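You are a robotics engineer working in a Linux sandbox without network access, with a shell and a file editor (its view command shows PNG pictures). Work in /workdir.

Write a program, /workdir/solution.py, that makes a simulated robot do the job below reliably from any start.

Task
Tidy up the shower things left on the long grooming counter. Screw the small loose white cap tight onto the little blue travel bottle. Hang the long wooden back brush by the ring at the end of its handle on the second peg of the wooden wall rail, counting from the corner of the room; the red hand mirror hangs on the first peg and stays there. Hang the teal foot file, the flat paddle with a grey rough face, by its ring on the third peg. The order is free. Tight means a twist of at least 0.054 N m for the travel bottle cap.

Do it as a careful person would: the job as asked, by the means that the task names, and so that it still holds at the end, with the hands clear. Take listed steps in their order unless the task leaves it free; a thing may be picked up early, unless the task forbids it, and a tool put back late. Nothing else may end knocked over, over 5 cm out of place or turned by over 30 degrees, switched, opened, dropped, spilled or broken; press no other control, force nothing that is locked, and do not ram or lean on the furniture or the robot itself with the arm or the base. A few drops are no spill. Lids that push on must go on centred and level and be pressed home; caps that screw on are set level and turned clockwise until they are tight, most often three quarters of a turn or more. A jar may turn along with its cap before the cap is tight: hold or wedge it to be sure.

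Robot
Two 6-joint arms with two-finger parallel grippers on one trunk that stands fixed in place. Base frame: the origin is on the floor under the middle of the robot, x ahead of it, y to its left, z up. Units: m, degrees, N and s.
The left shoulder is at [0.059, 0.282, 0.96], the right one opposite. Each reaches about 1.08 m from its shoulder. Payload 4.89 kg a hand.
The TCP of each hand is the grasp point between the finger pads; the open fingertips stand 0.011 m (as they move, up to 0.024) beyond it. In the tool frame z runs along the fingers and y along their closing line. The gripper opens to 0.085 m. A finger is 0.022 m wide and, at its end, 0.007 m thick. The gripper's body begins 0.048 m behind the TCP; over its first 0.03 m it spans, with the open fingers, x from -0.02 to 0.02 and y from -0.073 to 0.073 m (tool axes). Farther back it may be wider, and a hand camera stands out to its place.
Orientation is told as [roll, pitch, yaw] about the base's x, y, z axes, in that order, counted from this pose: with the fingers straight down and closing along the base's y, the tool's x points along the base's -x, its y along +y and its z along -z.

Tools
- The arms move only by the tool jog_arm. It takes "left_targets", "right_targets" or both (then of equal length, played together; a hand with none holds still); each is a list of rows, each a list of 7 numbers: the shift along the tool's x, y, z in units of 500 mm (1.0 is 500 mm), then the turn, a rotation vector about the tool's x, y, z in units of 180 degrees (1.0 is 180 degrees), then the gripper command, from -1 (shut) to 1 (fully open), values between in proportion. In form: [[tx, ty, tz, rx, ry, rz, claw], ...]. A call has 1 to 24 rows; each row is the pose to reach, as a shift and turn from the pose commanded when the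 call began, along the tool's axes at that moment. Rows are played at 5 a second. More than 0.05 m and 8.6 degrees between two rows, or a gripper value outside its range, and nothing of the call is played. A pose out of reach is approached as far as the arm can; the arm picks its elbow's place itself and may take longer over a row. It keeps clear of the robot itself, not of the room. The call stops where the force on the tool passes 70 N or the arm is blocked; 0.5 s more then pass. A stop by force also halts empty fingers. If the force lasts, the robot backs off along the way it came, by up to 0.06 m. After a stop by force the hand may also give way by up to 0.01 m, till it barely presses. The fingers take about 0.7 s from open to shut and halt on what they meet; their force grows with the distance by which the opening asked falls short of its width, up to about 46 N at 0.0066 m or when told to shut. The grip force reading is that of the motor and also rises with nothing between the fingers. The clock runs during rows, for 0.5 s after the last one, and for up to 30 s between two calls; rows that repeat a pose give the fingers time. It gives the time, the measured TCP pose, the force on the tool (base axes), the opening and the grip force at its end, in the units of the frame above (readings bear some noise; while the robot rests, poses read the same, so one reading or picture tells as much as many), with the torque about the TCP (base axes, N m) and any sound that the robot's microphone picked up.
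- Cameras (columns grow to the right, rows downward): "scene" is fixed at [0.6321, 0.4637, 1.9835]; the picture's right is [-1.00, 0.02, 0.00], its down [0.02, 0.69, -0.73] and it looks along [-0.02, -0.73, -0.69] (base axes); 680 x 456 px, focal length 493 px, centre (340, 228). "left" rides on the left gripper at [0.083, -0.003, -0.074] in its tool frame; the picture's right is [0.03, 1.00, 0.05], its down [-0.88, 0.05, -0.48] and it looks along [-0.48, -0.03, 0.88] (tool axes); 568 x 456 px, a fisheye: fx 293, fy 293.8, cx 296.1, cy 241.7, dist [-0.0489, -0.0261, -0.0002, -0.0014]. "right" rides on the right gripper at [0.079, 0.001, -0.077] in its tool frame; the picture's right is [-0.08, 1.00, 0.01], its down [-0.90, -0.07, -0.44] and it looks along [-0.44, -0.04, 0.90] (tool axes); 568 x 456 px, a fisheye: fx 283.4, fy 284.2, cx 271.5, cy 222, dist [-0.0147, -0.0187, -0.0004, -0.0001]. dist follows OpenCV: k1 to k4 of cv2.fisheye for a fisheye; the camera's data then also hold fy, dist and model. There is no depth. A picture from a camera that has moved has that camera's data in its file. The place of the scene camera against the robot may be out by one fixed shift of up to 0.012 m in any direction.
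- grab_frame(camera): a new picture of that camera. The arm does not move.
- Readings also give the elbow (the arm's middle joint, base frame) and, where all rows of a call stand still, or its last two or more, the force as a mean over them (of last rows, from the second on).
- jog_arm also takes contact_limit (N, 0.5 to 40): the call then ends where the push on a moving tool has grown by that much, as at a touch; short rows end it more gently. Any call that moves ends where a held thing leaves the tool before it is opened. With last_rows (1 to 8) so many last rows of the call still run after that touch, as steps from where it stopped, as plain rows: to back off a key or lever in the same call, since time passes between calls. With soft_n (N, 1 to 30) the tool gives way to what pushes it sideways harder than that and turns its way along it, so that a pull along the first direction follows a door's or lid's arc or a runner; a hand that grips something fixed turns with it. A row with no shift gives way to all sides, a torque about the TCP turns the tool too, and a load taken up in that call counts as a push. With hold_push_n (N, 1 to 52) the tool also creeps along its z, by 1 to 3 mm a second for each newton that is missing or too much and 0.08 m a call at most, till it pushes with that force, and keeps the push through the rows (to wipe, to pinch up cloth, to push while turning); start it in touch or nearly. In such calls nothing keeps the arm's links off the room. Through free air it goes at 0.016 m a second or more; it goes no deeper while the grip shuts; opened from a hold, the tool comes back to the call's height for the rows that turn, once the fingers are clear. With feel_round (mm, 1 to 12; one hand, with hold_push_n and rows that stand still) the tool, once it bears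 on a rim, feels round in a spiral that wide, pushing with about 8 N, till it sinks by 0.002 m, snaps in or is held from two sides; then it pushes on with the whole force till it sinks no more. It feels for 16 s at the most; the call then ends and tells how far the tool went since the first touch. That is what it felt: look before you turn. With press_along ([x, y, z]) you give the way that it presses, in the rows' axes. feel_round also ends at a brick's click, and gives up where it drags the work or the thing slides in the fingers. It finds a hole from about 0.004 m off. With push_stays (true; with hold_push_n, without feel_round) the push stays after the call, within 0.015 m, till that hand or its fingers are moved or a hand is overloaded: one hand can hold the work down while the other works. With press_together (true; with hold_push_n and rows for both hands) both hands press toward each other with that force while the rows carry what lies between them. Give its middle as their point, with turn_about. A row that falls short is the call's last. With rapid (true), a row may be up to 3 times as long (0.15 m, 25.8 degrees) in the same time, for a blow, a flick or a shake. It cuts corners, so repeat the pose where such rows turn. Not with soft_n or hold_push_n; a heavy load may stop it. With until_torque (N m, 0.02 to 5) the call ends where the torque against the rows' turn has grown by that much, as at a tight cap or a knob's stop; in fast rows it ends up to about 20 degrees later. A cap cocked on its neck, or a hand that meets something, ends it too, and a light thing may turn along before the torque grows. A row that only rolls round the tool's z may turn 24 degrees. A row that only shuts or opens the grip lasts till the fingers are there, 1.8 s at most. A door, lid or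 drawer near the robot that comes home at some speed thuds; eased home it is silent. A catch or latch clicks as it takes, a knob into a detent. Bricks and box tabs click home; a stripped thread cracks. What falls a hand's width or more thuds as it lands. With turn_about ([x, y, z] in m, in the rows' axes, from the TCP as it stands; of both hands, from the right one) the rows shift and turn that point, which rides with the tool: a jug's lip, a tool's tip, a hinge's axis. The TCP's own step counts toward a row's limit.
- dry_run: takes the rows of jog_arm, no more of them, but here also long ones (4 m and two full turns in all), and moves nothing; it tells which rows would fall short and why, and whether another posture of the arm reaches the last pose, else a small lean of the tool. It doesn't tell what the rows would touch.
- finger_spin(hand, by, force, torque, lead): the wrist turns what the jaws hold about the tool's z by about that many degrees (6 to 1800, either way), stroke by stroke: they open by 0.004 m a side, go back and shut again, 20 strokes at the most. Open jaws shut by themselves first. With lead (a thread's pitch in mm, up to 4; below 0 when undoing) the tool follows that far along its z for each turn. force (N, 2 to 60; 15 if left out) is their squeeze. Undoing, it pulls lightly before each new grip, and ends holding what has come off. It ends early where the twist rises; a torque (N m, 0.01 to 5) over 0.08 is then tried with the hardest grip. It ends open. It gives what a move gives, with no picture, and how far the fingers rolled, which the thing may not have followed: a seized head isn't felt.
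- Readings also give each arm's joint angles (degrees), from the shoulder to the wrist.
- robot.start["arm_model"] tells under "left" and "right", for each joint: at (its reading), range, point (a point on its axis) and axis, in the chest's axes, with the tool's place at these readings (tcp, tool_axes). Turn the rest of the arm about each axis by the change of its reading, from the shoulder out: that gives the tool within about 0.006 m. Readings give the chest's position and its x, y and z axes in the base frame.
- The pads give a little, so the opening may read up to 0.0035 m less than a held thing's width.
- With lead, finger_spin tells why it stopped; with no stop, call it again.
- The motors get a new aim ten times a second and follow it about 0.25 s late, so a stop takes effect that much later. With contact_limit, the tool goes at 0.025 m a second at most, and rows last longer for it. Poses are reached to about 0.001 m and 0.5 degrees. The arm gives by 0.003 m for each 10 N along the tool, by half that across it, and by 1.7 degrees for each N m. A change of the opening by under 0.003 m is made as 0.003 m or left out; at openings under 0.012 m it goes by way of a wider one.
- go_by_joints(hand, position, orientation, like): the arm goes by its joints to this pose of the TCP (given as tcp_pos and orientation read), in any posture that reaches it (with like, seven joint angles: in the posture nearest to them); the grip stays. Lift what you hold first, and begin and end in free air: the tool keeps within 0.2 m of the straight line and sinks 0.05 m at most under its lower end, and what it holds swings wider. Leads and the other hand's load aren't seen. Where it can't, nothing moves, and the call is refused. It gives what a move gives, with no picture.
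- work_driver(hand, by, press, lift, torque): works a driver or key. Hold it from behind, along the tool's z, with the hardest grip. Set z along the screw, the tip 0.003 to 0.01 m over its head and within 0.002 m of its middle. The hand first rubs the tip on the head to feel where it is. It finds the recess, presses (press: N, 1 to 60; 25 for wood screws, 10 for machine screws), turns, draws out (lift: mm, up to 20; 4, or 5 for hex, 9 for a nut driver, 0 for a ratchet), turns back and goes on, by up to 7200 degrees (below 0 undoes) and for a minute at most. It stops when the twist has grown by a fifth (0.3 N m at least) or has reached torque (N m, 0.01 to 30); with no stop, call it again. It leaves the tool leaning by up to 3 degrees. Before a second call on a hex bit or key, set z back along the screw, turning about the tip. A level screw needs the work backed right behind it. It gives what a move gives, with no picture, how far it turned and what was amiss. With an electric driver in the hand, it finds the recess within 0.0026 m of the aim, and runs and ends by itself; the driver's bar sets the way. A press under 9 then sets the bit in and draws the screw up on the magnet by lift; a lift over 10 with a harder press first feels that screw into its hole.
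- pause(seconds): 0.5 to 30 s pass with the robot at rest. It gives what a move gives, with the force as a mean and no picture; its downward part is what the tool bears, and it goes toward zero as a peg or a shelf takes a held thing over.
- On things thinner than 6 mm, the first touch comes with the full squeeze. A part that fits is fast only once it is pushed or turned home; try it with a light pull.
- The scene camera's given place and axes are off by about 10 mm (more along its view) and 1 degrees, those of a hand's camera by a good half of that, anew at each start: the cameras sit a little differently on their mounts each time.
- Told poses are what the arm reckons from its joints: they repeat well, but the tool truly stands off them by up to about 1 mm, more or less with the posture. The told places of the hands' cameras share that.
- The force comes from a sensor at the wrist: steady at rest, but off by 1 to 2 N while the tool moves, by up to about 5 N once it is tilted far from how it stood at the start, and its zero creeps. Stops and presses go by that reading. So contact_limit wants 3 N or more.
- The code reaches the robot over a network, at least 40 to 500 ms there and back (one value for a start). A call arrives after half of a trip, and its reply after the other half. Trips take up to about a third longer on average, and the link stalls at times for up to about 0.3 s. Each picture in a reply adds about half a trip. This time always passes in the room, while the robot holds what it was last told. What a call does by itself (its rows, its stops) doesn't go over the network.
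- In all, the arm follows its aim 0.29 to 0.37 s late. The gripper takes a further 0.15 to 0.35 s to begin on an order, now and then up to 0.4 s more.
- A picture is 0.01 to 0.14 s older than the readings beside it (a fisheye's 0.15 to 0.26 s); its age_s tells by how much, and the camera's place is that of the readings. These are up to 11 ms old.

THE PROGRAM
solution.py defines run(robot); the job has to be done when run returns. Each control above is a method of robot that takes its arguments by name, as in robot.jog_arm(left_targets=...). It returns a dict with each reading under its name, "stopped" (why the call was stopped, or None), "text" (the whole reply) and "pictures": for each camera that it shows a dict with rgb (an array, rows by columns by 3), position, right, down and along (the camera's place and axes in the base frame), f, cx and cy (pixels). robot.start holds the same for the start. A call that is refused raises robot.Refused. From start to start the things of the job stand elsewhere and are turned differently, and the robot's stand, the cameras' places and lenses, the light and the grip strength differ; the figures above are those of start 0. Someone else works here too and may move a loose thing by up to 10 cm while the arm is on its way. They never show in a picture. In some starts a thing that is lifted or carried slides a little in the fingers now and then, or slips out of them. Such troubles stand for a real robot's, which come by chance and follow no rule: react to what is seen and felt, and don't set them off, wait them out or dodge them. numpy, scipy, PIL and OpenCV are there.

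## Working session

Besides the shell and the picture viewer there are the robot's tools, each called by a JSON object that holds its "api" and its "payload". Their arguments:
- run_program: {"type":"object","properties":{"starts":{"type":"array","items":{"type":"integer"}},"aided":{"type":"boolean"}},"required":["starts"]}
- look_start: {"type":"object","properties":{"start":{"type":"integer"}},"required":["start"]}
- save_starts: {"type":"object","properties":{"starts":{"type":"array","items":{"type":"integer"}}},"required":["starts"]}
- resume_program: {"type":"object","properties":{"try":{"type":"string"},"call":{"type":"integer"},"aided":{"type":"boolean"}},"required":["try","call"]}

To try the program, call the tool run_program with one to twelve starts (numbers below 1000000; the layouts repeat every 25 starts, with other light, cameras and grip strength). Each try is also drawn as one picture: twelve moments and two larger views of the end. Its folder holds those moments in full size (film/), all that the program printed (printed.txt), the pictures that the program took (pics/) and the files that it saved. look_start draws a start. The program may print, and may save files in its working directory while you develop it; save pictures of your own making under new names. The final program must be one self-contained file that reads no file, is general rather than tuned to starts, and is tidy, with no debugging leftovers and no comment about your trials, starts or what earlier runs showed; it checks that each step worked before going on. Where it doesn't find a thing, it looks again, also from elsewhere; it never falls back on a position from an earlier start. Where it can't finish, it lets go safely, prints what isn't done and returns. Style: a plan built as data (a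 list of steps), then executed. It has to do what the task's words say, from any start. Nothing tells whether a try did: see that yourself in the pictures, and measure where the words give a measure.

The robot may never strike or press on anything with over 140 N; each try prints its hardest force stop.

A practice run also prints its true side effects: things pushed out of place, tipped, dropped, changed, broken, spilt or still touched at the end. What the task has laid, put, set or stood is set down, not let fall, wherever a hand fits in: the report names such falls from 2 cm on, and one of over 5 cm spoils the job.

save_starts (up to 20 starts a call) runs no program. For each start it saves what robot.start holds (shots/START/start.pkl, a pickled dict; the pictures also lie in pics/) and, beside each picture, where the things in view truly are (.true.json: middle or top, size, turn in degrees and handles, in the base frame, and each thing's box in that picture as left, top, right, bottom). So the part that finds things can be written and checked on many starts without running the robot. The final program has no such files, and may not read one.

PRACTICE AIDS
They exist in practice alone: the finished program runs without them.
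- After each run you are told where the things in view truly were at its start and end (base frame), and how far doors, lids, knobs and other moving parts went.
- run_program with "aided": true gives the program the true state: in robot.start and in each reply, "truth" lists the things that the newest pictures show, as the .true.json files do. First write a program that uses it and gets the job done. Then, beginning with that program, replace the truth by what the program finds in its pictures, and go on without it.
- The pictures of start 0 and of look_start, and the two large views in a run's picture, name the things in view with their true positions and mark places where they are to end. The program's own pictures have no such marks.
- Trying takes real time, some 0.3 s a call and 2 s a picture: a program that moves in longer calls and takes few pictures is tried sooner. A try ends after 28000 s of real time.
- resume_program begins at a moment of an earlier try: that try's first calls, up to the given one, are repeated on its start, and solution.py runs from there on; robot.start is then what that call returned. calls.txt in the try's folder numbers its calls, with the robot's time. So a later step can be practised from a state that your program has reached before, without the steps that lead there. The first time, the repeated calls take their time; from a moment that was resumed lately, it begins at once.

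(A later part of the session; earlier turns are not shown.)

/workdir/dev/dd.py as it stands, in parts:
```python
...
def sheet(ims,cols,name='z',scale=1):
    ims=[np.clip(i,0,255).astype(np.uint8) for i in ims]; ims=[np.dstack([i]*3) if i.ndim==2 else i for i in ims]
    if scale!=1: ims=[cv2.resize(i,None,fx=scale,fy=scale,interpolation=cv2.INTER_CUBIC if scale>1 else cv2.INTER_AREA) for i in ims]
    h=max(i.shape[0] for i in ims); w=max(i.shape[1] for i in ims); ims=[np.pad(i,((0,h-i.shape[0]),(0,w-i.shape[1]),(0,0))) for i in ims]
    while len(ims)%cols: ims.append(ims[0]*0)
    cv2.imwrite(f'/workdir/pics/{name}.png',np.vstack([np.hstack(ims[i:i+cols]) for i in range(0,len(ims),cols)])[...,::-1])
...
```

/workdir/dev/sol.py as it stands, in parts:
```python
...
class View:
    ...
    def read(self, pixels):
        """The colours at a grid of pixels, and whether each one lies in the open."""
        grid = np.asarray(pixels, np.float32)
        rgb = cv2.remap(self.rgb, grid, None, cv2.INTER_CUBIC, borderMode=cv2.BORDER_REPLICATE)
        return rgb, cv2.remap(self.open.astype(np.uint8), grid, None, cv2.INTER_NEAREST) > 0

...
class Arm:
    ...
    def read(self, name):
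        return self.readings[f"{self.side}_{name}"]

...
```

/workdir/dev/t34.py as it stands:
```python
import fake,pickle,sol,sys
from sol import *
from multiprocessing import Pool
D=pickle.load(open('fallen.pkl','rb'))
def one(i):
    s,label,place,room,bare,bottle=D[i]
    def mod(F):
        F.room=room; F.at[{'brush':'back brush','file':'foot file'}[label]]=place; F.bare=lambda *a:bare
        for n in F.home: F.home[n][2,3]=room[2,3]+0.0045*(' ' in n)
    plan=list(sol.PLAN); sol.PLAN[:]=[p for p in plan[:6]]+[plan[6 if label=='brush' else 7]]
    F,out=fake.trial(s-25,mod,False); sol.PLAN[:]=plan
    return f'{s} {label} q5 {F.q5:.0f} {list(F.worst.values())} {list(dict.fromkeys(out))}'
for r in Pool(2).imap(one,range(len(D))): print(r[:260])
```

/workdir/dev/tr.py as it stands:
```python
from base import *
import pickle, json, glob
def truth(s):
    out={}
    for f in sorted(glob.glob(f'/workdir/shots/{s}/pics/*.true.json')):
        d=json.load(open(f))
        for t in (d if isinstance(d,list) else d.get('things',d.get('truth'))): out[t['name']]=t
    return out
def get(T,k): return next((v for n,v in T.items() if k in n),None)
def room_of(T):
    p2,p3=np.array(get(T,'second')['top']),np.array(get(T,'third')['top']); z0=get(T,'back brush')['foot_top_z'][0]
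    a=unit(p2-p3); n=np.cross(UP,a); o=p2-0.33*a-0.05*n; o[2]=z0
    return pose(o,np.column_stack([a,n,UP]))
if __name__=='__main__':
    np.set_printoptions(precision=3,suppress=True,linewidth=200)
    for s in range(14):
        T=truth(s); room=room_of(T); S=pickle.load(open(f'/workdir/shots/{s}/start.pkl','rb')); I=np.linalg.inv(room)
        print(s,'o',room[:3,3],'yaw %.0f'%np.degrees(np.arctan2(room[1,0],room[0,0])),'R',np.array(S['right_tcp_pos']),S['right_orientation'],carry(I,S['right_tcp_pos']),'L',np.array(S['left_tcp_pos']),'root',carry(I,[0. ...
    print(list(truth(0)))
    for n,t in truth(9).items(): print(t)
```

```bash
cd /workdir/dev; (python3 fake.py 2>&1 | awk '{print $1, $NF, $(NF-1)}' | tr '\n' ';'); echo; OMP_NUM_THREADS=1 python3 t34.py 2>&1 | cut -c1-200; awk 'length>120{print FILENAME": "FNR}' sol.py; python3 -m pyflakes sol.py 2>&1 | head; python3 - <<'E'
import re,ast
s=open('sol.py').read(); t=ast.parse(s)
names=[n.name for n in ast.walk(t) if isinstance(n,(ast.FunctionDef,ast.ClassDef))]+[x.id for n in t.body if isinstance(n,ast.Assign) for x in ast.walk(n.targets[0]) if isinstance(x,ast.Name)]
print('unused:',[n for n in names if len(re.findall(r'\b'+n+r'\b',s))<2 and not n.startswith('__')])
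print([l for l in s.split('\n') if re.search(r'truth|open\(|pickle|#|trial|start \d',l)])
E
```

```text
0 done.'] 'All;1 done.'] 'All;2 done.'] 'All;3 done.'] 'All;4 done.'] 'All;5 done.'] 'All;6 done.'] 'All;7 done.'] 'All;8 done.'] 'All;9 done.'] 'All;10 done.'] 'All;11 done.'] 'All;12 done.'] 'All;13 done.'] 'All;
26 file q5 151 [0.103, 0.07, 0.0, 0.134, 0.046, 0.0, 0.074, 0.221] ['hold [0.07, -10.0, -24.0, 180.0] 0s', '1[33.0, 8.0, 0.0]>[30.0, 8.0, 0.0] 0.5s 0.0s', 'All done.']
27 brush q5 151 [0.116, 0.113, 0.046, 0.159, 0.083, 0.057, 0.09, 0.221] ['0[21.0, 8.0, 0.0]>[15.0, 8.0, 0.0] 0.1s 0.0s', 'All done.']
28 brush q5 150 [0.096, 0.078, 0.005, 0.167, 0.079, 0.014, 0.108, 0.172] ['hold [0.183, 0.0, -24.0, 180.0] 0s', '1[33.0, 8.0, 0.0]>[28.5, 8.0, 0.0] 0.4s 0.0s', 'All done.']
28 file q5 150 [0.091, 0.023, 0.004, 0.143, 0.077, 0.012, 0.108, 0.199] ['hold [0.058, 0.0, -24.0, 180.0] 0s', '1[33.0, 8.0, 0.0]>[28.5, 8.0, 0.0] 0.5s 0.0s', 'All done.']
29 brush q5 151 [0.12, 0.083, 0.007, 0.172, 0.085, 0.027, 0.09, 0.189] ['hold [0.195, -5.0, 0.0, 0.0] 0s', '1[33.0, 8.0, 0.0]>[28.5, 8.0, 0.0] 0.5s 0.0s', 'All done.']
29 file q5 150 [0.036, 0.04, 0.007, 0.18, 0.112, 0.056, 0.09, 0.167] ['hold [0.07, 0.0, -36.0, 180.0] 0s', '1[33.0, 8.0, 0.0]>[28.5, 8.0, 0.0] 0.5s 0.0s', 'All done.']
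31 brush q5 151 [0.096, 0.022, 0.006, 0.141, 0.074, 0.016, 0.09, 0.221] ['hold [0.171, -25.0, 0.0, 180.0] 0s', '1[31.5, 8.0, 0.0]>[28.5, 8.0, 0.0] 0.4s 0.0s', 'All done.']
31 file q5 151 [0.041, 0.016, 0.006, 0.182, 0.107, 0.065, 0.09, 0.221] ['hold [0.07, -40.0, 0.0, 0.0] 0s', '1[33.0, 8.0, 0.0]>[27.0, 8.0, 0.0] 0.5s 0.0s', 'All done.']
32 brush q5 151 [0.117, 0.053, -0.001, 0.169, 0.085, 0.035, 0.09, 0.222] ['0[30.0, 8.0, 0.0]>[25.5, 8.0, 0.0] 0.4s 0.0s', 'All done.']
32 file q5 150 [0.103, 0.016, -0.013, 0.188, 0.109, 0.057, 0.09, 0.074] ['hold [0.07, 0.0, -24.0, 180.0] 0s', '1[28.5, 8.0, 0.0]>[24.0, 8.0, 0.0] 0.3s 0.0s', 'All done.']
33 brush q5 151 [0.074, 0.026, 0.008, 0.145, 0.083, 0.002, 0.141, 0.168] ['hold [0.195, -20.0, -24.0, 180.0] 0s', '1[34.5, 8.0, 0.0]>[30.0, 8.0, 0.0] 0.5s 0.0s', 'All done.']
33 file q5 151 [0.114, 0.061, -0.007, 0.158, 0.08, 0.002, 0.114, 0.229] ['hold [0.07, 0.0, -12.0, 180.0] 0s', '1[34.5, 8.0, 0.0]>[30.0, 8.0, 0.0] 0.5s 0.0s', 'All done.']
34 brush q5 151 [0.069, 0.022, 0.007, 0.131, 0.067, 0.011, 0.09, 0.221] ['hold [0.195, -35.0, 0.0, 0.0] 1s', '1[31.5, 8.0, 0.0]>[27.0, 8.0, 0.0] 0.4s 0.0s', 'All done.']
34 file q5 150 [0.099, 0.069, 0.007, 0.169, 0.105, 0.026, 0.09, 0.221] ['hold [0.058, 0.0, -24.0, 180.0] 0s', '1[31.5, 8.0, 0.0]>[27.0, 8.0, 0.0] 0.4s 0.0s', 'All done.']
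35 brush q5 151 [0.109, 0.027, 0.006, 0.117, 0.059, 0.0, 0.09, 0.222] ['hold [0.111, 0.0, -12.0, 180.0] 0s', '1[28.5, 8.0, 0.0]>[24.0, 8.0, 0.0] 0.3s 0.0s', 'All done.']
35 file q5 150 [0.118, 0.055, 0.012, 0.192, 0.122, 0.061, 0.075, 0.222] ['0[30.0, 8.0, 0.0]>[25.5, 8.0, 0.0] 0.4s 0.0s', 'All done.']
38 brush q5 148 [0.109, 0.063, 0.02, 0.185, 0.099, 0.041, 0.113, 0.222] ['0[27.0, 8.0, 8.0]>[28.5, 8.0, 0.0] 0.3s 0.0s', 'All done.']
python3.13: No module named pyflakes
unused: []
['    # Looking', '    # Moving', '    # Getting to know the room', '    # Long things', '    def bring_into_the_open(self, thing, bottle):', '            self.bring_into_the_open(thing, bottle)', '    # Hanging', '    # Small things', '    # Moving the bottle', '    # Capping']
```

```bash
cd /workdir/dev; grep -n "np.roll" sol.py; cmp sol.py ../solution.py && echo same
```

```text
676:    change = np.min([np.linalg.norm((now - np.roll(then, shift, (0, 1))) * (0.2, 1, 1), axis=2)
750:    score = band - np.maximum(np.roll(band, 13, axis=0), np.roll(band, -13, axis=0))
1012:        return np.roll(choices, -self.retry, axis=0)
same
```

```bash
cd /workdir/dev; cmp sol.py ../solution.py && echo same
```

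```text
same
```

{"api": "run_program", "payload": {"starts": [64,66,67,73,90,115,126,127,130,133,137,138]}}

```text
start 64: the program ran to its end; ended at 447 s after 212 calls; force stops 0; side effects: none; picture: runs/038_start64/film.png
truly, at the start (base frame, m): travel shampoo bottle middle [0.755, -0.004, 0.892], turned 19.0 degrees; back brush middle [0.794, -0.212, 0.864], turned -80.0 degrees; second peg top [0.949, -0.481, 1.335], turned -176.0 degrees; pumice foot file middle [0.711, -0.191, 0.856], turned -70.0 degrees; third peg top [0.839, -0.488, 1.335], turned -176.0 degrees
truly, at the end (base frame, m): travel shampoo bottle middle [0.754, -0.006, 0.892], turned 14.0 degrees; back brush middle [0.948, -0.478, 1.175], turned -136.0 degrees; second peg top [0.949, -0.481, 1.335], turned -176.0 degrees; pumice foot file middle [0.838, -0.486, 1.242], turned -176.0 degrees; third peg top [0.839, -0.488, 1.335], turned -176.0 degrees; hand mirror middle [1.059, -0.475, 1.238], turned 150.0 degrees; curling iron clamp middle [0.911, -0.332, 0.89], turned to -0.0 degrees (shut 0.0, open 22.0); curling iron switch middle [0.918, -0.443, 0.885], slid to 0.0 (shut 0.0, open 0.012); curling iron middle [0.911, -0.345, 0.867], turned -86.0 degrees
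truly, parts that move: curling iron clamp turns from 0 (shut) to 22 (open) degrees: -0 at the start, -0 to -0 on the way, -0 at the end; nail lamp start button slides from 0 (shut) to 3 (open) mm: -0 at the start, -0 to -0 on the way, -0 at the end; curling iron switch slides from 0 (shut) to 12 (open) mm: 0 at the start, 0 to 0 on the way, 0 at the end; right counter top drawer slides from 0 (shut) to 504 (open) mm: -0 at the start, -0 to -0 on the way, -0 at the end; battery tester test button slides from 0 (shut) to 3 (open) mm: -0 at the start, -0 to -0 on the way, -0 at the end; electric toothbrush power button slides from 0 (shut) to 3 (open) mm: -0 at the start, -0 to -0 on the way, -0 at the end
All done.

start 66: the program ran to its end; ended at 667 s after 384 calls; force stops 0; side effects: none; picture: runs/038_start66/film.png
truly, at the start (base frame, m): travel shampoo bottle middle [0.803, -0.109, 0.9], turned -70.0 degrees; back brush middle [0.745, -0.317, 0.872], turned -95.0 degrees; second peg top [0.847, -0.602, 1.344], turned 173.0 degrees; pumice foot file middle [0.601, -0.317, 0.864], turned 40.0 degrees; third peg top [0.738, -0.589, 1.344], turned 173.0 degrees
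truly, at the end (base frame, m): travel shampoo bottle middle [0.802, -0.11, 0.9], turned -71.0 degrees; back brush middle [0.849, -0.59, 1.183], turned -36.0 degrees; second peg top [0.847, -0.602, 1.344], turned 173.0 degrees; pumice foot file middle [0.736, -0.593, 1.25], turned 173.0 degrees; third peg top [0.738, -0.589, 1.344], turned 173.0 degrees; hand mirror middle [0.956, -0.615, 1.246], turned 139.0 degrees; curling iron clamp middle [0.836, -0.449, 0.899], turned to -0.0 degrees (shut 0.0, open 22.0); curling iron switch middle [0.823, -0.559, 0.894], slid to 0.0 (shut 0.0, open 0.012); curling iron middle [0.834, -0.461, 0.876], turned -97.0 degrees; rechargeable battery middle [0.907, -0.394, 0.885], turned -108.0 degrees
truly, parts that move: curling iron clamp turns from 0 (shut) to 22 (open) degrees: -0 at the start, -0 to -0 on the way, -0 at the end; curling iron switch slides from 0 (shut) to 12 (open) mm: 0 at the start, 0 to 0 on the way, 0 at the end; right counter top drawer slides from 0 (shut) to 504 (open) mm: 32.5 at the start, 32.5 to 32.5 on the way, 32.5 at the end; battery tester test button slides from 0 (shut) to 3 (open) mm: -0 at the start, -0 to -0 on the way, -0 at the end; nail lamp start button slides from 0 (shut) to 3 (open) mm: -0 at the start, -0 to -0 on the way, -0 at the end; sensor soap dispenser lid turns from 0 (shut) to 100 (open) degrees: -0 at the start, -0 to -0 on the way, -0 at the end; electric toothbrush power button slides from 0 (shut) to 3 (open) mm: -0 at the start, -0 to -0 on the way, -0 at the end
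screw the cap on: stopped in row 9 (right hand): the held thing left the tool; the commanded pose is now the measured one
All done.

start 67: the program ran to its end; ended at 458 s after 239 calls; force stops 0; side effects: none; picture: runs/038_start67/film.png
truly, at the start (base frame, m): travel shampoo bottle middle [0.694, -0.2, 0.901], turned -16.0 degrees; back brush middle [0.871, -0.393, 0.873], turned -96.0 degrees; second peg top [0.985, -0.685, 1.344], turned 176.0 degrees; pumice foot file middle [0.767, -0.432, 0.865], turned -95.0 degrees; third peg top [0.875, -0.677, 1.344], turned 176.0 degrees
truly, at the end (base frame, m): travel shampoo bottle middle [0.694, -0.2, 0.901], turned -17.0 degrees; back brush middle [0.982, -0.674, 1.185], turned 79.0 degrees; second peg top [0.985, -0.685, 1.344], turned 176.0 degrees; pumice foot file middle [0.876, -0.671, 1.251], turned 76.0 degrees; third peg top [0.875, -0.677, 1.344], turned 176.0 degrees; hand mirror middle [1.095, -0.693, 1.246], turned 142.0 degrees; curling iron clamp middle [0.966, -0.532, 0.899], turned to -0.0 degrees (shut 0.0, open 22.0); curling iron switch middle [0.959, -0.643, 0.894], slid to 0.0 (shut 0.0, open 0.012); curling iron middle [0.966, -0.544, 0.876], turned -94.0 degrees
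truly, parts that move: curling iron clamp turns from 0 (shut) to 22 (open) degrees: -0 at the start, -0 to -0 on the way, -0 at the end; curling iron switch slides from 0 (shut) to 12 (open) mm: 0 at the start, 0 to 0 on the way, 0 at the end; right counter top drawer slides from 0 (shut) to 504 (open) mm: 0 at the start, 0 to 0 on the way, 0 at the end; battery tester test button slides from 0 (shut) to 3 (open) mm: -0 at the start, -0 to -0 on the way, -0 at the end; nail lamp start button slides from 0 (shut) to 3 (open) mm: -0 at the start, -0 to -0 on the way, -0 at the end; electric toothbrush power button slides from 0 (shut) to 3 (open) mm: -0 at the start, -0 to -0 on the way, -0 at the end
hang the foot file: stopped in row 9 (right hand): the held thing left the tool; the commanded pose is now the measured one
All done.

start 73: the program ran to its end; ended at 381 s after 212 calls; force stops 0; side effects: none; picture: runs/038_start73/film.png
truly, at the start (base frame, m): travel shampoo bottle middle [0.746, 0.02, 0.895], turned -49.0 degrees; back brush middle [0.909, -0.325, 0.867], turned -89.0 degrees; second peg top [1.043, -0.584, 1.338], turned -176.0 degrees; pumice foot file middle [0.782, -0.382, 0.859], turned -131.0 degrees; third peg top [0.933, -0.591, 1.338], turned -176.0 degrees
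truly, at the end (base frame, m): travel shampoo bottle middle [0.746, 0.019, 0.895], turned -48.0 degrees; back brush middle [1.042, -0.568, 1.178], turned -6.0 degrees; second peg top [1.043, -0.584, 1.338], turned -176.0 degrees; pumice foot file middle [0.932, -0.589, 1.245], turned -152.0 degrees; third peg top [0.933, -0.591, 1.338], turned -176.0 degrees; hand mirror middle [1.153, -0.577, 1.241], turned 150.0 degrees; curling iron clamp middle [1.004, -0.435, 0.893], turned to -0.0 degrees (shut 0.0, open 22.0); curling iron middle [1.005, -0.448, 0.87], turned -86.0 degrees
truly, parts that move: curling iron clamp turns from 0 (shut) to 22 (open) degrees: -0 at the start, -0 to -0 on the way, -0 at the end; curling iron switch slides from 0 (shut) to 12 (open) mm: 0 at the start, 0 to 0 on the way, 0 at the end; right counter top drawer slides from 0 (shut) to 504 (open) mm: 0 at the start, 0 to 0 on the way, 0 at the end; battery tester test button slides from 0 (shut) to 3 (open) mm: -0 at the start, -0 to -0 on the way, -0 at the end; nail lamp start button slides from 0 (shut) to 3 (open) mm: -0 at the start, -0 to -0 on the way, -0 at the end; electric toothbrush power button slides from 0 (shut) to 3 (open) mm: -0 at the start, -0 to -0 on the way, -0 at the end
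All done.

start 90: the program ran to its end; ended at 404 s after 213 calls; force stops 0; side effects: none; picture: runs/038_start90/film.png
truly, at the start (base frame, m): travel shampoo bottle middle [0.797, -0.02, 0.899], turned 45.0 degrees; back brush middle [0.913, -0.197, 0.871], turned -88.0 degrees; second peg top [1.065, -0.467, 1.342], turned -176.0 degrees; pumice foot file middle [0.821, -0.227, 0.863], turned -100.0 degrees; third peg top [0.955, -0.475, 1.342], turned -176.0 degrees
truly, at the end (base frame, m): travel shampoo bottle middle [0.796, -0.021, 0.899], turned 44.0 degrees; back brush middle [1.065, -0.453, 1.182], turned 2.0 degrees; second peg top [1.065, -0.467, 1.342], turned -176.0 degrees; pumice foot file middle [0.954, -0.473, 1.249], turned -170.0 degrees; third peg top [0.955, -0.475, 1.342], turned -176.0 degrees; hand mirror middle [1.174, -0.459, 1.245], turned 150.0 degrees; curling iron clamp middle [1.025, -0.318, 0.897], turned to -0.0 degrees (shut 0.0, open 22.0); curling iron middle [1.026, -0.331, 0.874], turned -86.0 degrees; rechargeable battery middle [1.092, -0.261, 0.884], turned -41.0 degrees
truly, parts that move: curling iron clamp turns from 0 (shut) to 22 (open) degrees: -0 at the start, -0 to -0 on the way, -0 at the end; right counter top drawer slides from 0 (shut) to 504 (open) mm: 34.7 at the start, 34.7 to 34.7 on the way, 34.7 at the end; curling iron switch slides from 0 (shut) to 12 (open) mm: 0 at the start, 0 to 0 on the way, 0 at the end; battery tester test button slides from 0 (shut) to 3 (open) mm: -0 at the start, -0 to -0 on the way, -0 at the end; nail lamp start button slides from 0 (shut) to 3 (open) mm: -0 at the start, -0 to -0 on the way, -0 at the end; electric toothbrush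 power button slides from 0 (shut) to 3 (open) mm: -0 at the start, -0 to -0 on the way, -0 at the end
All done.

start 115: the program ran to its end; ended at 431 s after 239 calls; force stops 0; side effects: none; picture: runs/038_start115/film.png
truly, at the start (base frame, m): travel shampoo bottle middle [0.797, -0.02, 0.899], turned 45.0 degrees; back brush middle [0.913, -0.197, 0.871], turned -88.0 degrees; second peg top [1.065, -0.467, 1.342], turned -176.0 degrees; pumice foot file middle [0.821, -0.227, 0.863], turned -100.0 degrees; third peg top [0.955, -0.475, 1.342], turned -176.0 degrees
truly, at the end (base frame, m): travel shampoo bottle middle [0.797, -0.02, 0.899], turned 44.0 degrees; back brush middle [1.065, -0.455, 1.182], turned -1.0 degrees; second peg top [1.065, -0.467, 1.342], turned -176.0 degrees; pumice foot file middle [0.953, -0.471, 1.249], turned -176.0 degrees; third peg top [0.955, -0.475, 1.342], turned -176.0 degrees; hand mirror middle [1.174, -0.459, 1.245], turned 150.0 degrees; curling iron clamp middle [1.025, -0.318, 0.897], turned to -0.0 degrees (shut 0.0, open 22.0); curling iron switch middle [1.033, -0.429, 0.892], slid to 0.0 (shut 0.0, open 0.012); curling iron middle [1.026, -0.331, 0.874], turned -86.0 degrees; rechargeable battery middle [1.092, -0.261, 0.884], turned -41.0 degrees
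truly, parts that move: curling iron clamp turns from 0 (shut) to 22 (open) degrees: -0 at the start, -0 to -0 on the way, -0 at the end; curling iron switch slides from 0 (shut) to 12 (open) mm: 0 at the start, 0 to 0 on the way, 0 at the end; counter right door turns from 0 (shut) to 95 (open) degrees: 16.3 at the start, 16.3 to 16.3 on the way, 16.3 at the end; battery tester test button slides from 0 (shut) to 3 (open) mm: -0 at the start, -0 to -0 on the way, -0 at the end; right counter top drawer slides from 0 (shut) to 504 (open) mm: 34.7 at the start, 34.7 to 34.7 on the way, 34.7 at the end; nail lamp start button slides from 0 (shut) to 3 (open) mm: -0 at the start, -0 to -0 on the way, -0 at the end; electric toothbrush power button slides from 0 (shut) to 3 (open) mm: -0 at the start, -0 to -0 on the way, -0 at the end
hang the foot file: the fingers missed the foot file
All done.

start 126: the program ran to its end; ended at 481 s after 214 calls; force stops 0; side effects: none; picture: runs/038_start126/film.png
truly, at the start (base frame, m): travel shampoo bottle middle [0.618, -0.284, 0.908], turned 146.0 degrees; back brush middle [0.807, -0.26, 0.88], turned -90.0 degrees; second peg top [0.934, -0.544, 1.352], turned 179.0 degrees; pumice foot file middle [0.708, -0.304, 0.872], turned -78.0 degrees; third peg top [0.824, -0.542, 1.352], turned 179.0 degrees
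truly, at the end (base frame, m): travel shampoo bottle middle [0.617, -0.285, 0.908], turned 144.0 degrees; back brush middle [0.932, -0.537, 1.191], turned -165.0 degrees; second peg top [0.934, -0.544, 1.352], turned 179.0 degrees; pumice foot file middle [0.825, -0.542, 1.258], turned -1.0 degrees; third peg top [0.824, -0.542, 1.352], turned 179.0 degrees; hand mirror middle [1.044, -0.547, 1.254], turned 145.0 degrees; travel bottle cap middle [0.617, -0.285, 0.946], turned 117.0 degrees; curling iron clamp middle [0.908, -0.393, 0.906], turned to -0.0 degrees (shut 0.0, open 22.0); curling iron middle [0.907, -0.405, 0.884], turned -91.0 degrees; rechargeable battery middle [0.971, -0.335, 0.893], turned -133.0 degrees; rechargeable battery middle [0.968, -0.289, 0.893], turned -111.0 degrees
truly, parts that move: curling iron clamp turns from 0 (shut) to 22 (open) degrees: -0 at the start, -0 to -0 on the way, -0 at the end; right counter top drawer slides from 0 (shut) to 504 (open) mm: 81.1 at the start, 81.1 to 81.1 on the way, 81.1 at the end; curling iron switch slides from 0 (shut) to 12 (open) mm: 0 at the start, 0 to 0 on the way, 0 at the end; battery tester test button slides from 0 (shut) to 3 (open) mm: -0 at the start, -0 to -0 on the way, -0 at the end; nail lamp start button slides from 0 (shut) to 3 (open) mm: -0 at the start, -0 to -0 on the way, -0 at the end; electric toothbrush power button slides from 0 (shut) to 3 (open) mm: -0 at the start, -0 to -0 on the way, -0 at the end
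All done.

start 127: the program ran to its end; ended at 579 s after 269 calls; force stops 0; side effects: none; picture: runs/038_start127/film.png
truly, at the start (base frame, m): travel shampoo bottle middle [0.409, -0.428, 0.908], turned 112.0 degrees; back brush middle [0.399, -0.705, 0.88], turned -143.0 degrees; second peg top [0.321, -0.991, 1.351], turned 140.0 degrees; pumice foot file middle [0.321, -0.645, 0.872], turned -143.0 degrees; third peg top [0.236, -0.921, 1.351], turned 140.0 degrees
truly, at the end (base frame, m): travel shampoo bottle middle [0.406, -0.428, 0.908], turned 111.0 degrees; back brush middle [0.324, -0.985, 1.191], turned -161.0 degrees; second peg top [0.321, -0.991, 1.351], turned 140.0 degrees; pumice foot file middle [0.236, -0.921, 1.258], turned 140.0 degrees; third peg top [0.236, -0.921, 1.351], turned 140.0 degrees; hand mirror middle [0.405, -1.062, 1.254], turned 106.0 degrees; curling iron clamp middle [0.395, -0.857, 0.906], turned to -0.0 degrees (shut 0.0, open 22.0); curling iron middle [0.387, -0.866, 0.883], turned -130.0 degrees
truly, parts that move: curling iron clamp turns from 0 (shut) to 22 (open) degrees: -0 at the start, -0 to -0 on the way, -0 at the end; curling iron switch slides from 0 (shut) to 12 (open) mm: 0 at the start, 0 to 0 on the way, 0 at the end; right counter top drawer slides from 0 (shut) to 504 (open) mm: 0 at the start, 0 to 0 on the way, 0 at the end; battery tester test button slides from 0 (shut) to 3 (open) mm: -0 at the start, -0 to -0 on the way, -0 at the end; nail lamp start button slides from 0 (shut) to 3 (open) mm: -0 at the start, -0 to -0 on the way, -0 at the end; electric toothbrush power button slides from 0 (shut) to 3 (open) mm: -0 at the start, -0 to -0 on the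 way, -0 at the end
hang the back brush: stopped in row 6 (right hand): the held thing left the tool; the commanded pose is now the measured one
All done.

start 130: the program ran to its end; ended at 481 s after 241 calls; force stops 0; side effects: none; picture: runs/038_start130/film.png
truly, at the start (base frame, m): travel shampoo bottle middle [0.695, -0.186, 0.901], turned 20.0 degrees; back brush middle [0.88, -0.268, 0.873], turned -98.0 degrees; second peg top [1.024, -0.531, 1.344], turned -178.0 degrees; pumice foot file middle [0.75, -0.281, 0.865], turned -140.0 degrees; third peg top [0.914, -0.535, 1.344], turned -178.0 degrees
truly, at the end (base frame, m): travel shampoo bottle middle [0.696, -0.186, 0.901], turned 20.0 degrees; back brush middle [1.023, -0.519, 1.184], turned -142.0 degrees; second peg top [1.024, -0.531, 1.344], turned -178.0 degrees; pumice foot file middle [0.913, -0.535, 1.251], turned 176.0 degrees; third peg top [0.914, -0.535, 1.344], turned -178.0 degrees; hand mirror middle [1.134, -0.527, 1.247], turned 148.0 degrees; curling iron clamp middle [0.989, -0.381, 0.899], turned to -0.0 degrees (shut 0.0, open 22.0); travel bottle cap middle [0.696, -0.186, 0.938], turned 157.0 degrees; curling iron switch middle [0.993, -0.492, 0.894], slid to 0.0 (shut 0.0, open 0.012); curling iron middle [0.989, -0.394, 0.876], turned -88.0 degrees
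truly, parts that move: curling iron clamp turns from 0 (shut) to 22 (open) degrees: -0 at the start, -0 to -0 on the way, -0 at the end; curling iron switch slides from 0 (shut) to 12 (open) mm: 0 at the start, 0 to 0 on the way, 0 at the end; right counter top drawer slides from 0 (shut) to 504 (open) mm: 0 at the start, 0 to 0 on the way, 0 at the end; battery tester test button slides from 0 (shut) to 3 (open) mm: -0 at the start, -0 to -0 on the way, -0 at the end; nail lamp start button slides from 0 (shut) to 3 (open) mm: -0 at the start, -0 to -0 on the way, -0 at the end; electric toothbrush power button slides from 0 (shut) to 3 (open) mm: -0 at the start, -0 to -0 on the way, -0 at the end; sensor soap dispenser lid turns from 0 (shut) to 100 (open) degrees: -0 at the start, -0 to -0 on the way, -0 at the end
hang the foot file: stopped in row 5 (right hand): the held thing left the tool; the commanded pose is now the measured one
All done.

start 133: the program ran to its end; ended at 387 s after 213 calls; force stops 0; side effects: none; picture: runs/038_start133/film.png
truly, at the start (base frame, m): travel shampoo bottle middle [0.652, 0.213, 0.902], turned 9.0 degrees; back brush middle [0.847, -0.149, 0.874], turned -94.0 degrees; second peg top [1.01, -0.4, 1.345], turned -173.0 degrees; pumice foot file middle [0.755, -0.162, 0.866], turned -76.0 degrees; third peg top [0.901, -0.413, 1.345], turned -173.0 degrees
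truly, at the end (base frame, m): travel shampoo bottle middle [0.652, 0.213, 0.902], turned 8.0 degrees; back brush middle [1.008, -0.394, 1.185], turned -169.0 degrees; second peg top [1.01, -0.4, 1.345], turned -173.0 degrees; pumice foot file middle [0.899, -0.411, 1.252], turned -173.0 degrees; third peg top [0.901, -0.413, 1.345], turned -173.0 degrees; hand mirror middle [1.119, -0.387, 1.248], turned 153.0 degrees; curling iron clamp middle [0.963, -0.253, 0.9], turned to -0.0 degrees (shut 0.0, open 22.0); curling iron switch middle [0.976, -0.363, 0.895], slid to 0.0 (shut 0.0, open 0.012); curling iron middle [0.964, -0.266, 0.877], turned -83.0 degrees; travel bottle cap middle [0.652, 0.213, 0.94], turned 151.0 degrees
truly, parts that move: curling iron clamp turns from 0 (shut) to 22 (open) degrees: -0 at the start, -0 to -0 on the way, -0 at the end; curling iron switch slides from 0 (shut) to 12 (open) mm: 0 at the start, 0 to 0 on the way, 0 at the end; right counter top drawer slides from 0 (shut) to 504 (open) mm: 73.9 at the start, 73.9 to 73.9 on the way, 73.9 at the end; battery tester test button slides from 0 (shut) to 3 (open) mm: -0 at the start, -0 to -0 on the way, -0 at the end; nail lamp start button slides from 0 (shut) to 3 (open) mm: -0 at the start, -0 to -0 on the way, -0 at the end; electric toothbrush power button slides from 0 (shut) to 3 (open) mm: -0 at the start, -0 to -0 on the way, -0 at the end
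All done.

start 137: the program ran to its end; ended at 477 s after 241 calls; force stops 0; side effects: none; picture: runs/038_start137/film.png
truly, at the start (base frame, m): travel shampoo bottle middle [0.719, 0.081, 0.893], turned -80.0 degrees; back brush middle [0.888, -0.229, 0.865], turned -94.0 degrees; second peg top [1.044, -0.494, 1.336], turned -175.0 degrees; pumice foot file middle [0.774, -0.291, 0.857], turned -110.0 degrees; third peg top [0.934, -0.504, 1.336], turned -175.0 degrees
truly, at the end (base frame, m): travel shampoo bottle middle [0.72, 0.078, 0.893], turned -80.0 degrees; back brush middle [1.04, -0.482, 1.176], turned -161.0 degrees; second peg top [1.044, -0.494, 1.336], turned -175.0 degrees; pumice foot file middle [0.933, -0.499, 1.243], turned 110.0 degrees; third peg top [0.934, -0.504, 1.336], turned -175.0 degrees; hand mirror middle [1.153, -0.484, 1.239], turned 151.0 degrees; curling iron clamp middle [1.001, -0.346, 0.891], turned to -0.0 degrees (shut 0.0, open 22.0); curling iron switch middle [1.011, -0.456, 0.886], slid to 0.0 (shut 0.0, open 0.012); curling iron middle [1.003, -0.358, 0.868], turned -85.0 degrees
truly, parts that move: curling iron clamp turns from 0 (shut) to 22 (open) degrees: -0 at the start, -0 to -0 on the way, -0 at the end; curling iron switch slides from 0 (shut) to 12 (open) mm: 0 at the start, 0 to 0 on the way, 0 at the end; right counter top drawer slides from 0 (shut) to 504 (open) mm: 0 at the start, 0 to 0 on the way, 0 at the end; battery tester test button slides from 0 (shut) to 3 (open) mm: -0 at the start, -0 to -0 on the way, -0 at the end; nail lamp start button slides from 0 (shut) to 3 (open) mm: -0 at the start, -0 to -0 on the way, -0 at the end; electric toothbrush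 power button slides from 0 (shut) to 3 (open) mm: -0 at the start, -0 to -0 on the way, -0 at the end; sensor soap dispenser lid turns from 0 (shut) to 100 (open) degrees: -0 at the start, -0 to -0 on the way, -0 at the end; counter right door turns from 0 (shut) to 95 (open) degrees: 8 at the start, 8 to 8 on the way, 8 at the end
hang the back brush: stopped in row 9 (right hand): the held thing left the tool; the commanded pose is now the measured one
All done.

start 138: the program ran to its end; ended at 502 s after 241 calls; force stops 0; side effects: none; picture: runs/038_start138/film.png
truly, at the start (base frame, m): travel shampoo bottle middle [0.85, -0.088, 0.897], turned -46.0 degrees; back brush middle [0.879, -0.379, 0.869], turned -95.0 degrees; second peg top [1.015, -0.644, 1.34], turned -177.0 degrees; pumice foot file middle [0.728, -0.414, 0.861], turned -60.0 degrees; third peg top [0.905, -0.649, 1.34], turned -177.0 degrees
truly, at the end (base frame, m): travel shampoo bottle middle [0.85, -0.088, 0.897], turned -48.0 degrees; back brush middle [1.015, -0.633, 1.18], turned -14.0 degrees; second peg top [1.015, -0.644, 1.34], turned -177.0 degrees; pumice foot file middle [0.905, -0.648, 1.247], turned 2.0 degrees; third peg top [0.905, -0.649, 1.34], turned -177.0 degrees; hand mirror middle [1.125, -0.64, 1.243], turned 149.0 degrees; curling iron clamp middle [0.979, -0.494, 0.895], turned to -0.0 degrees (shut 0.0, open 22.0); curling iron switch middle [0.984, -0.605, 0.89], slid to 0.0 (shut 0.0, open 0.012); curling iron middle [0.98, -0.507, 0.872], turned -87.0 degrees
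truly, parts that move: curling iron clamp turns from 0 (shut) to 22 (open) degrees: -0 at the start, -0 to -0 on the way, -0 at the end; curling iron switch slides from 0 (shut) to 12 (open) mm: 0 at the start, 0 to 0 on the way, 0 at the end; right counter top drawer slides from 0 (shut) to 504 (open) mm: 0 at the start, 0 to 0 on the way, 0 at the end; battery tester test button slides from 0 (shut) to 3 (open) mm: -0 at the start, -0 to -0 on the way, -0 at the end; nail lamp start button slides from 0 (shut) to 3 (open) mm: -0 at the start, -0 to -0 on the way, -0 at the end; electric toothbrush power button slides from 0 (shut) to 3 (open) mm: -0 at the start, -0 to -0 on the way, -0 at the end; sensor soap dispenser lid turns from 0 (shut) to 100 (open) degrees: -0 at the start, -0 to -0 on the way, -0 at the end
hang the back brush: stopped in row 5 (right hand): the held thing left the tool; the commanded pose is now the measured one
All done.
```

```bash
cd /workdir/dev; cat v32.py; python3 v32.py 038 64 66 67 73 90 115 126 127 130 133 137 138
```

```text
import dd,glob,cv2,sys
run=sys.argv[1]
ims=[]
for s in sys.argv[2:]:
    fs=sorted(glob.glob(f'/workdir/runs/{run}_start{s}/pics/*_right.png'),key=lambda f:int(f.split('/')[-1].split('_')[0]))
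    im=cv2.imread(fs[-3])[...,::-1].copy()
    im=cv2.resize(im[40:340,130:430],None,fx=1.3,fy=1.3,interpolation=cv2.INTER_CUBIC)
    cv2.putText(im,s,(5,25),0,0.9,(255,0,0),2); ims.append(im)
dd.sheet(ims,4)
```

View /workdir/pics/z.png

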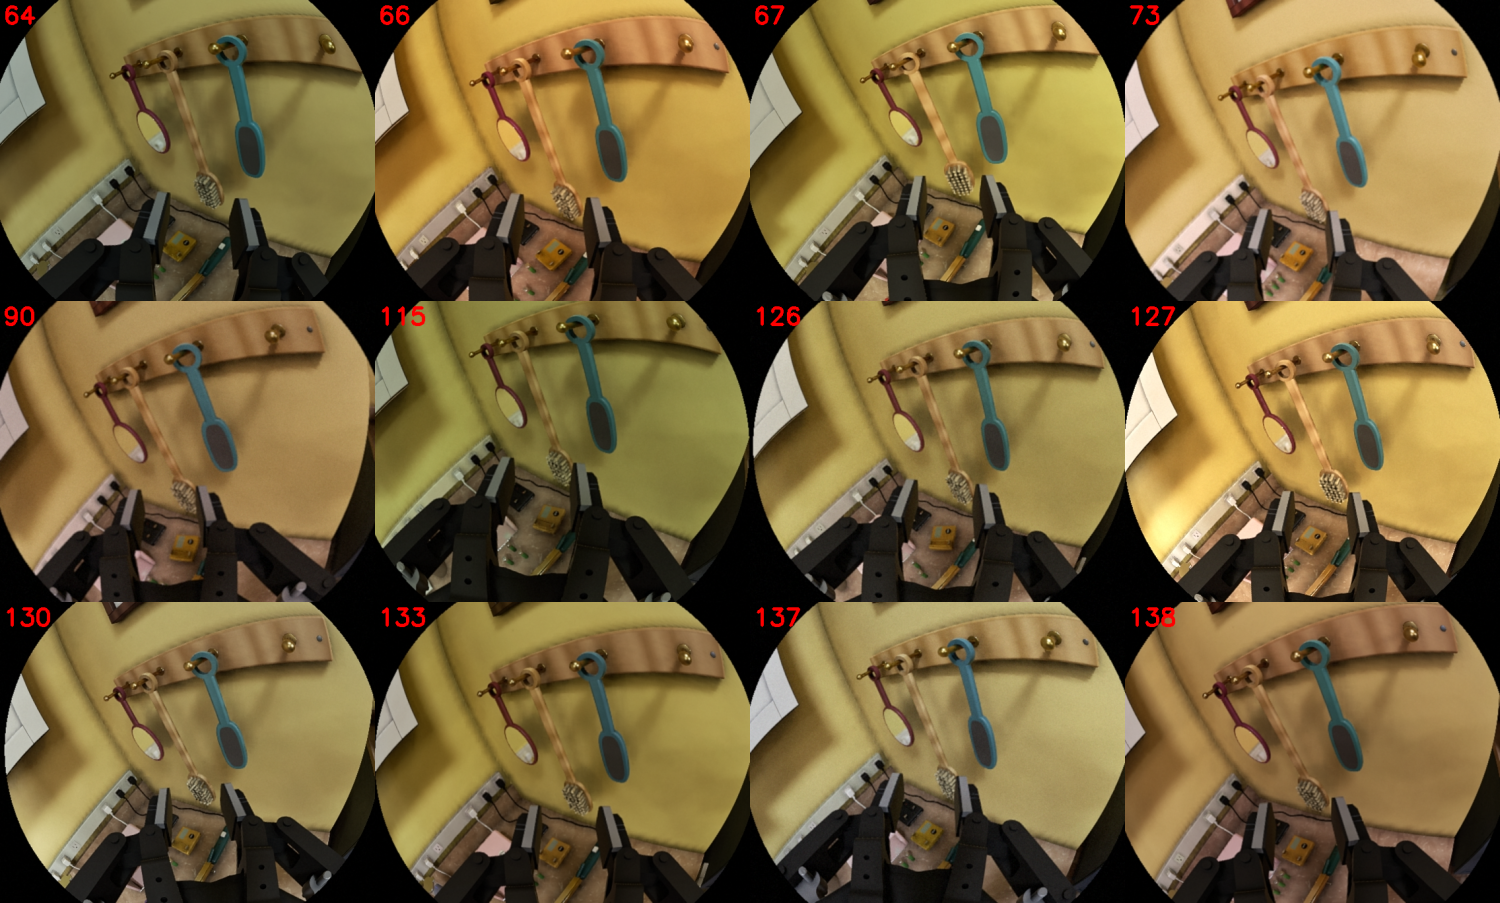

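```bash
cd /workdir/dev; python3 - <<'E'
import dd,glob,cv2
ims=[]
for s in (64,66,67,73,90,115,126,127,130,133,137,138):
    fs=sorted(glob.glob(f'/workdir/runs/038_start{s}/pics/*_right.png'),key=lambda f:int(f.split('/')[-1].split('_')[0]))
    im=cv2.imread(fs[-1])[...,::-1].copy(); cv2.putText(im,str(s),(5,35),0,1.2,(255,0,0),3); ims.append(im)
dd.sheet(ims,4,scale=0.66)
E
cmp ../solution.py /workdir/runs/038_start64/solution.py && echo "solution.py is the tested file"; wc -l ../solution.py
```

```text
solution.py is the tested file
1796 ../solution.py
```

View /workdir/pics/z.png

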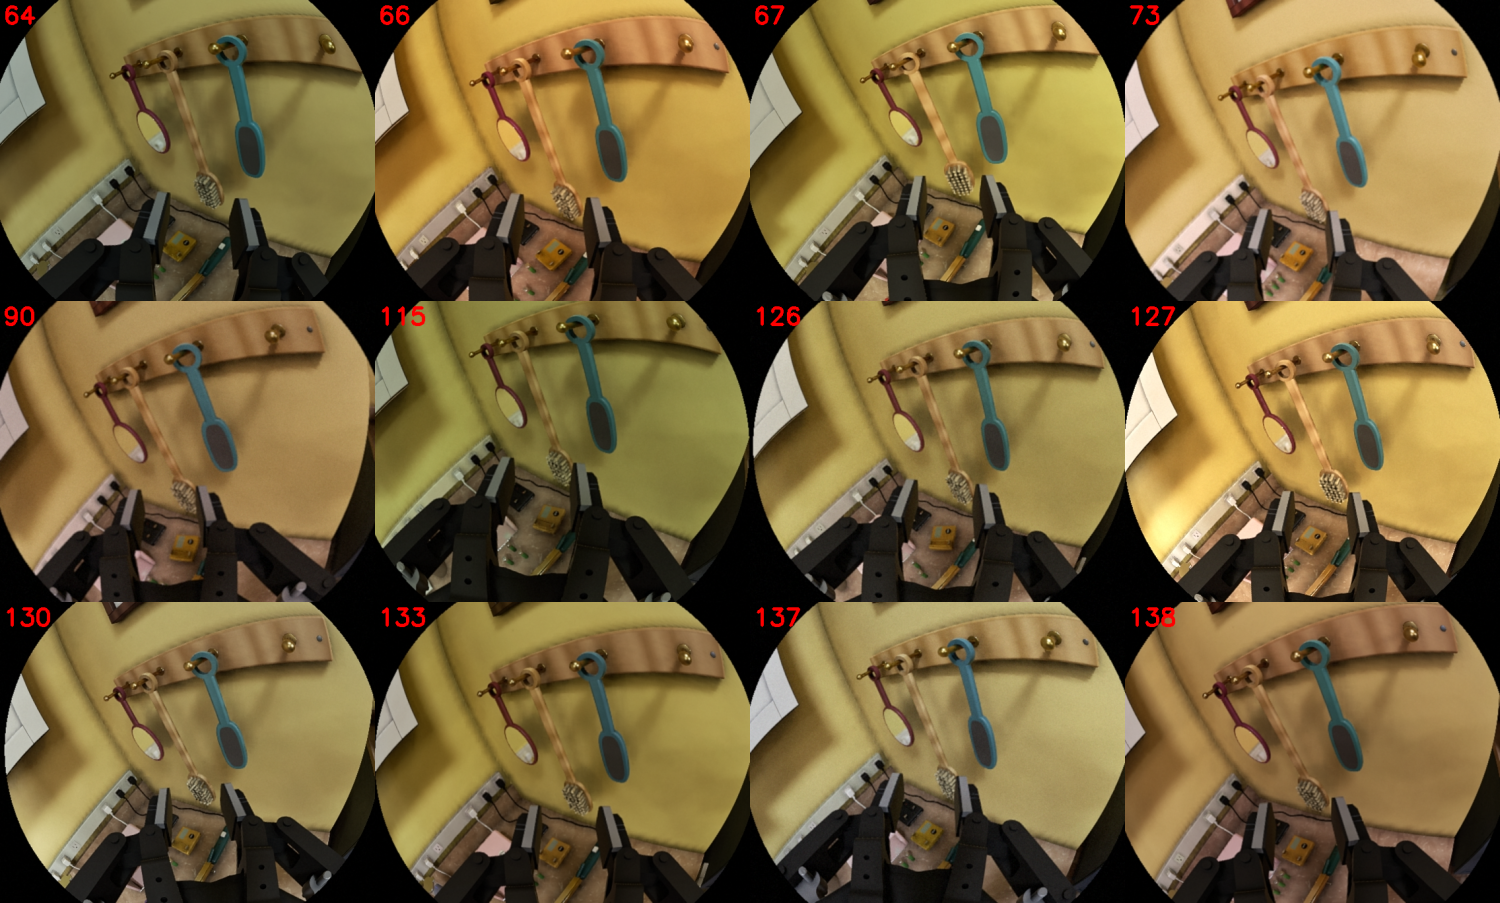

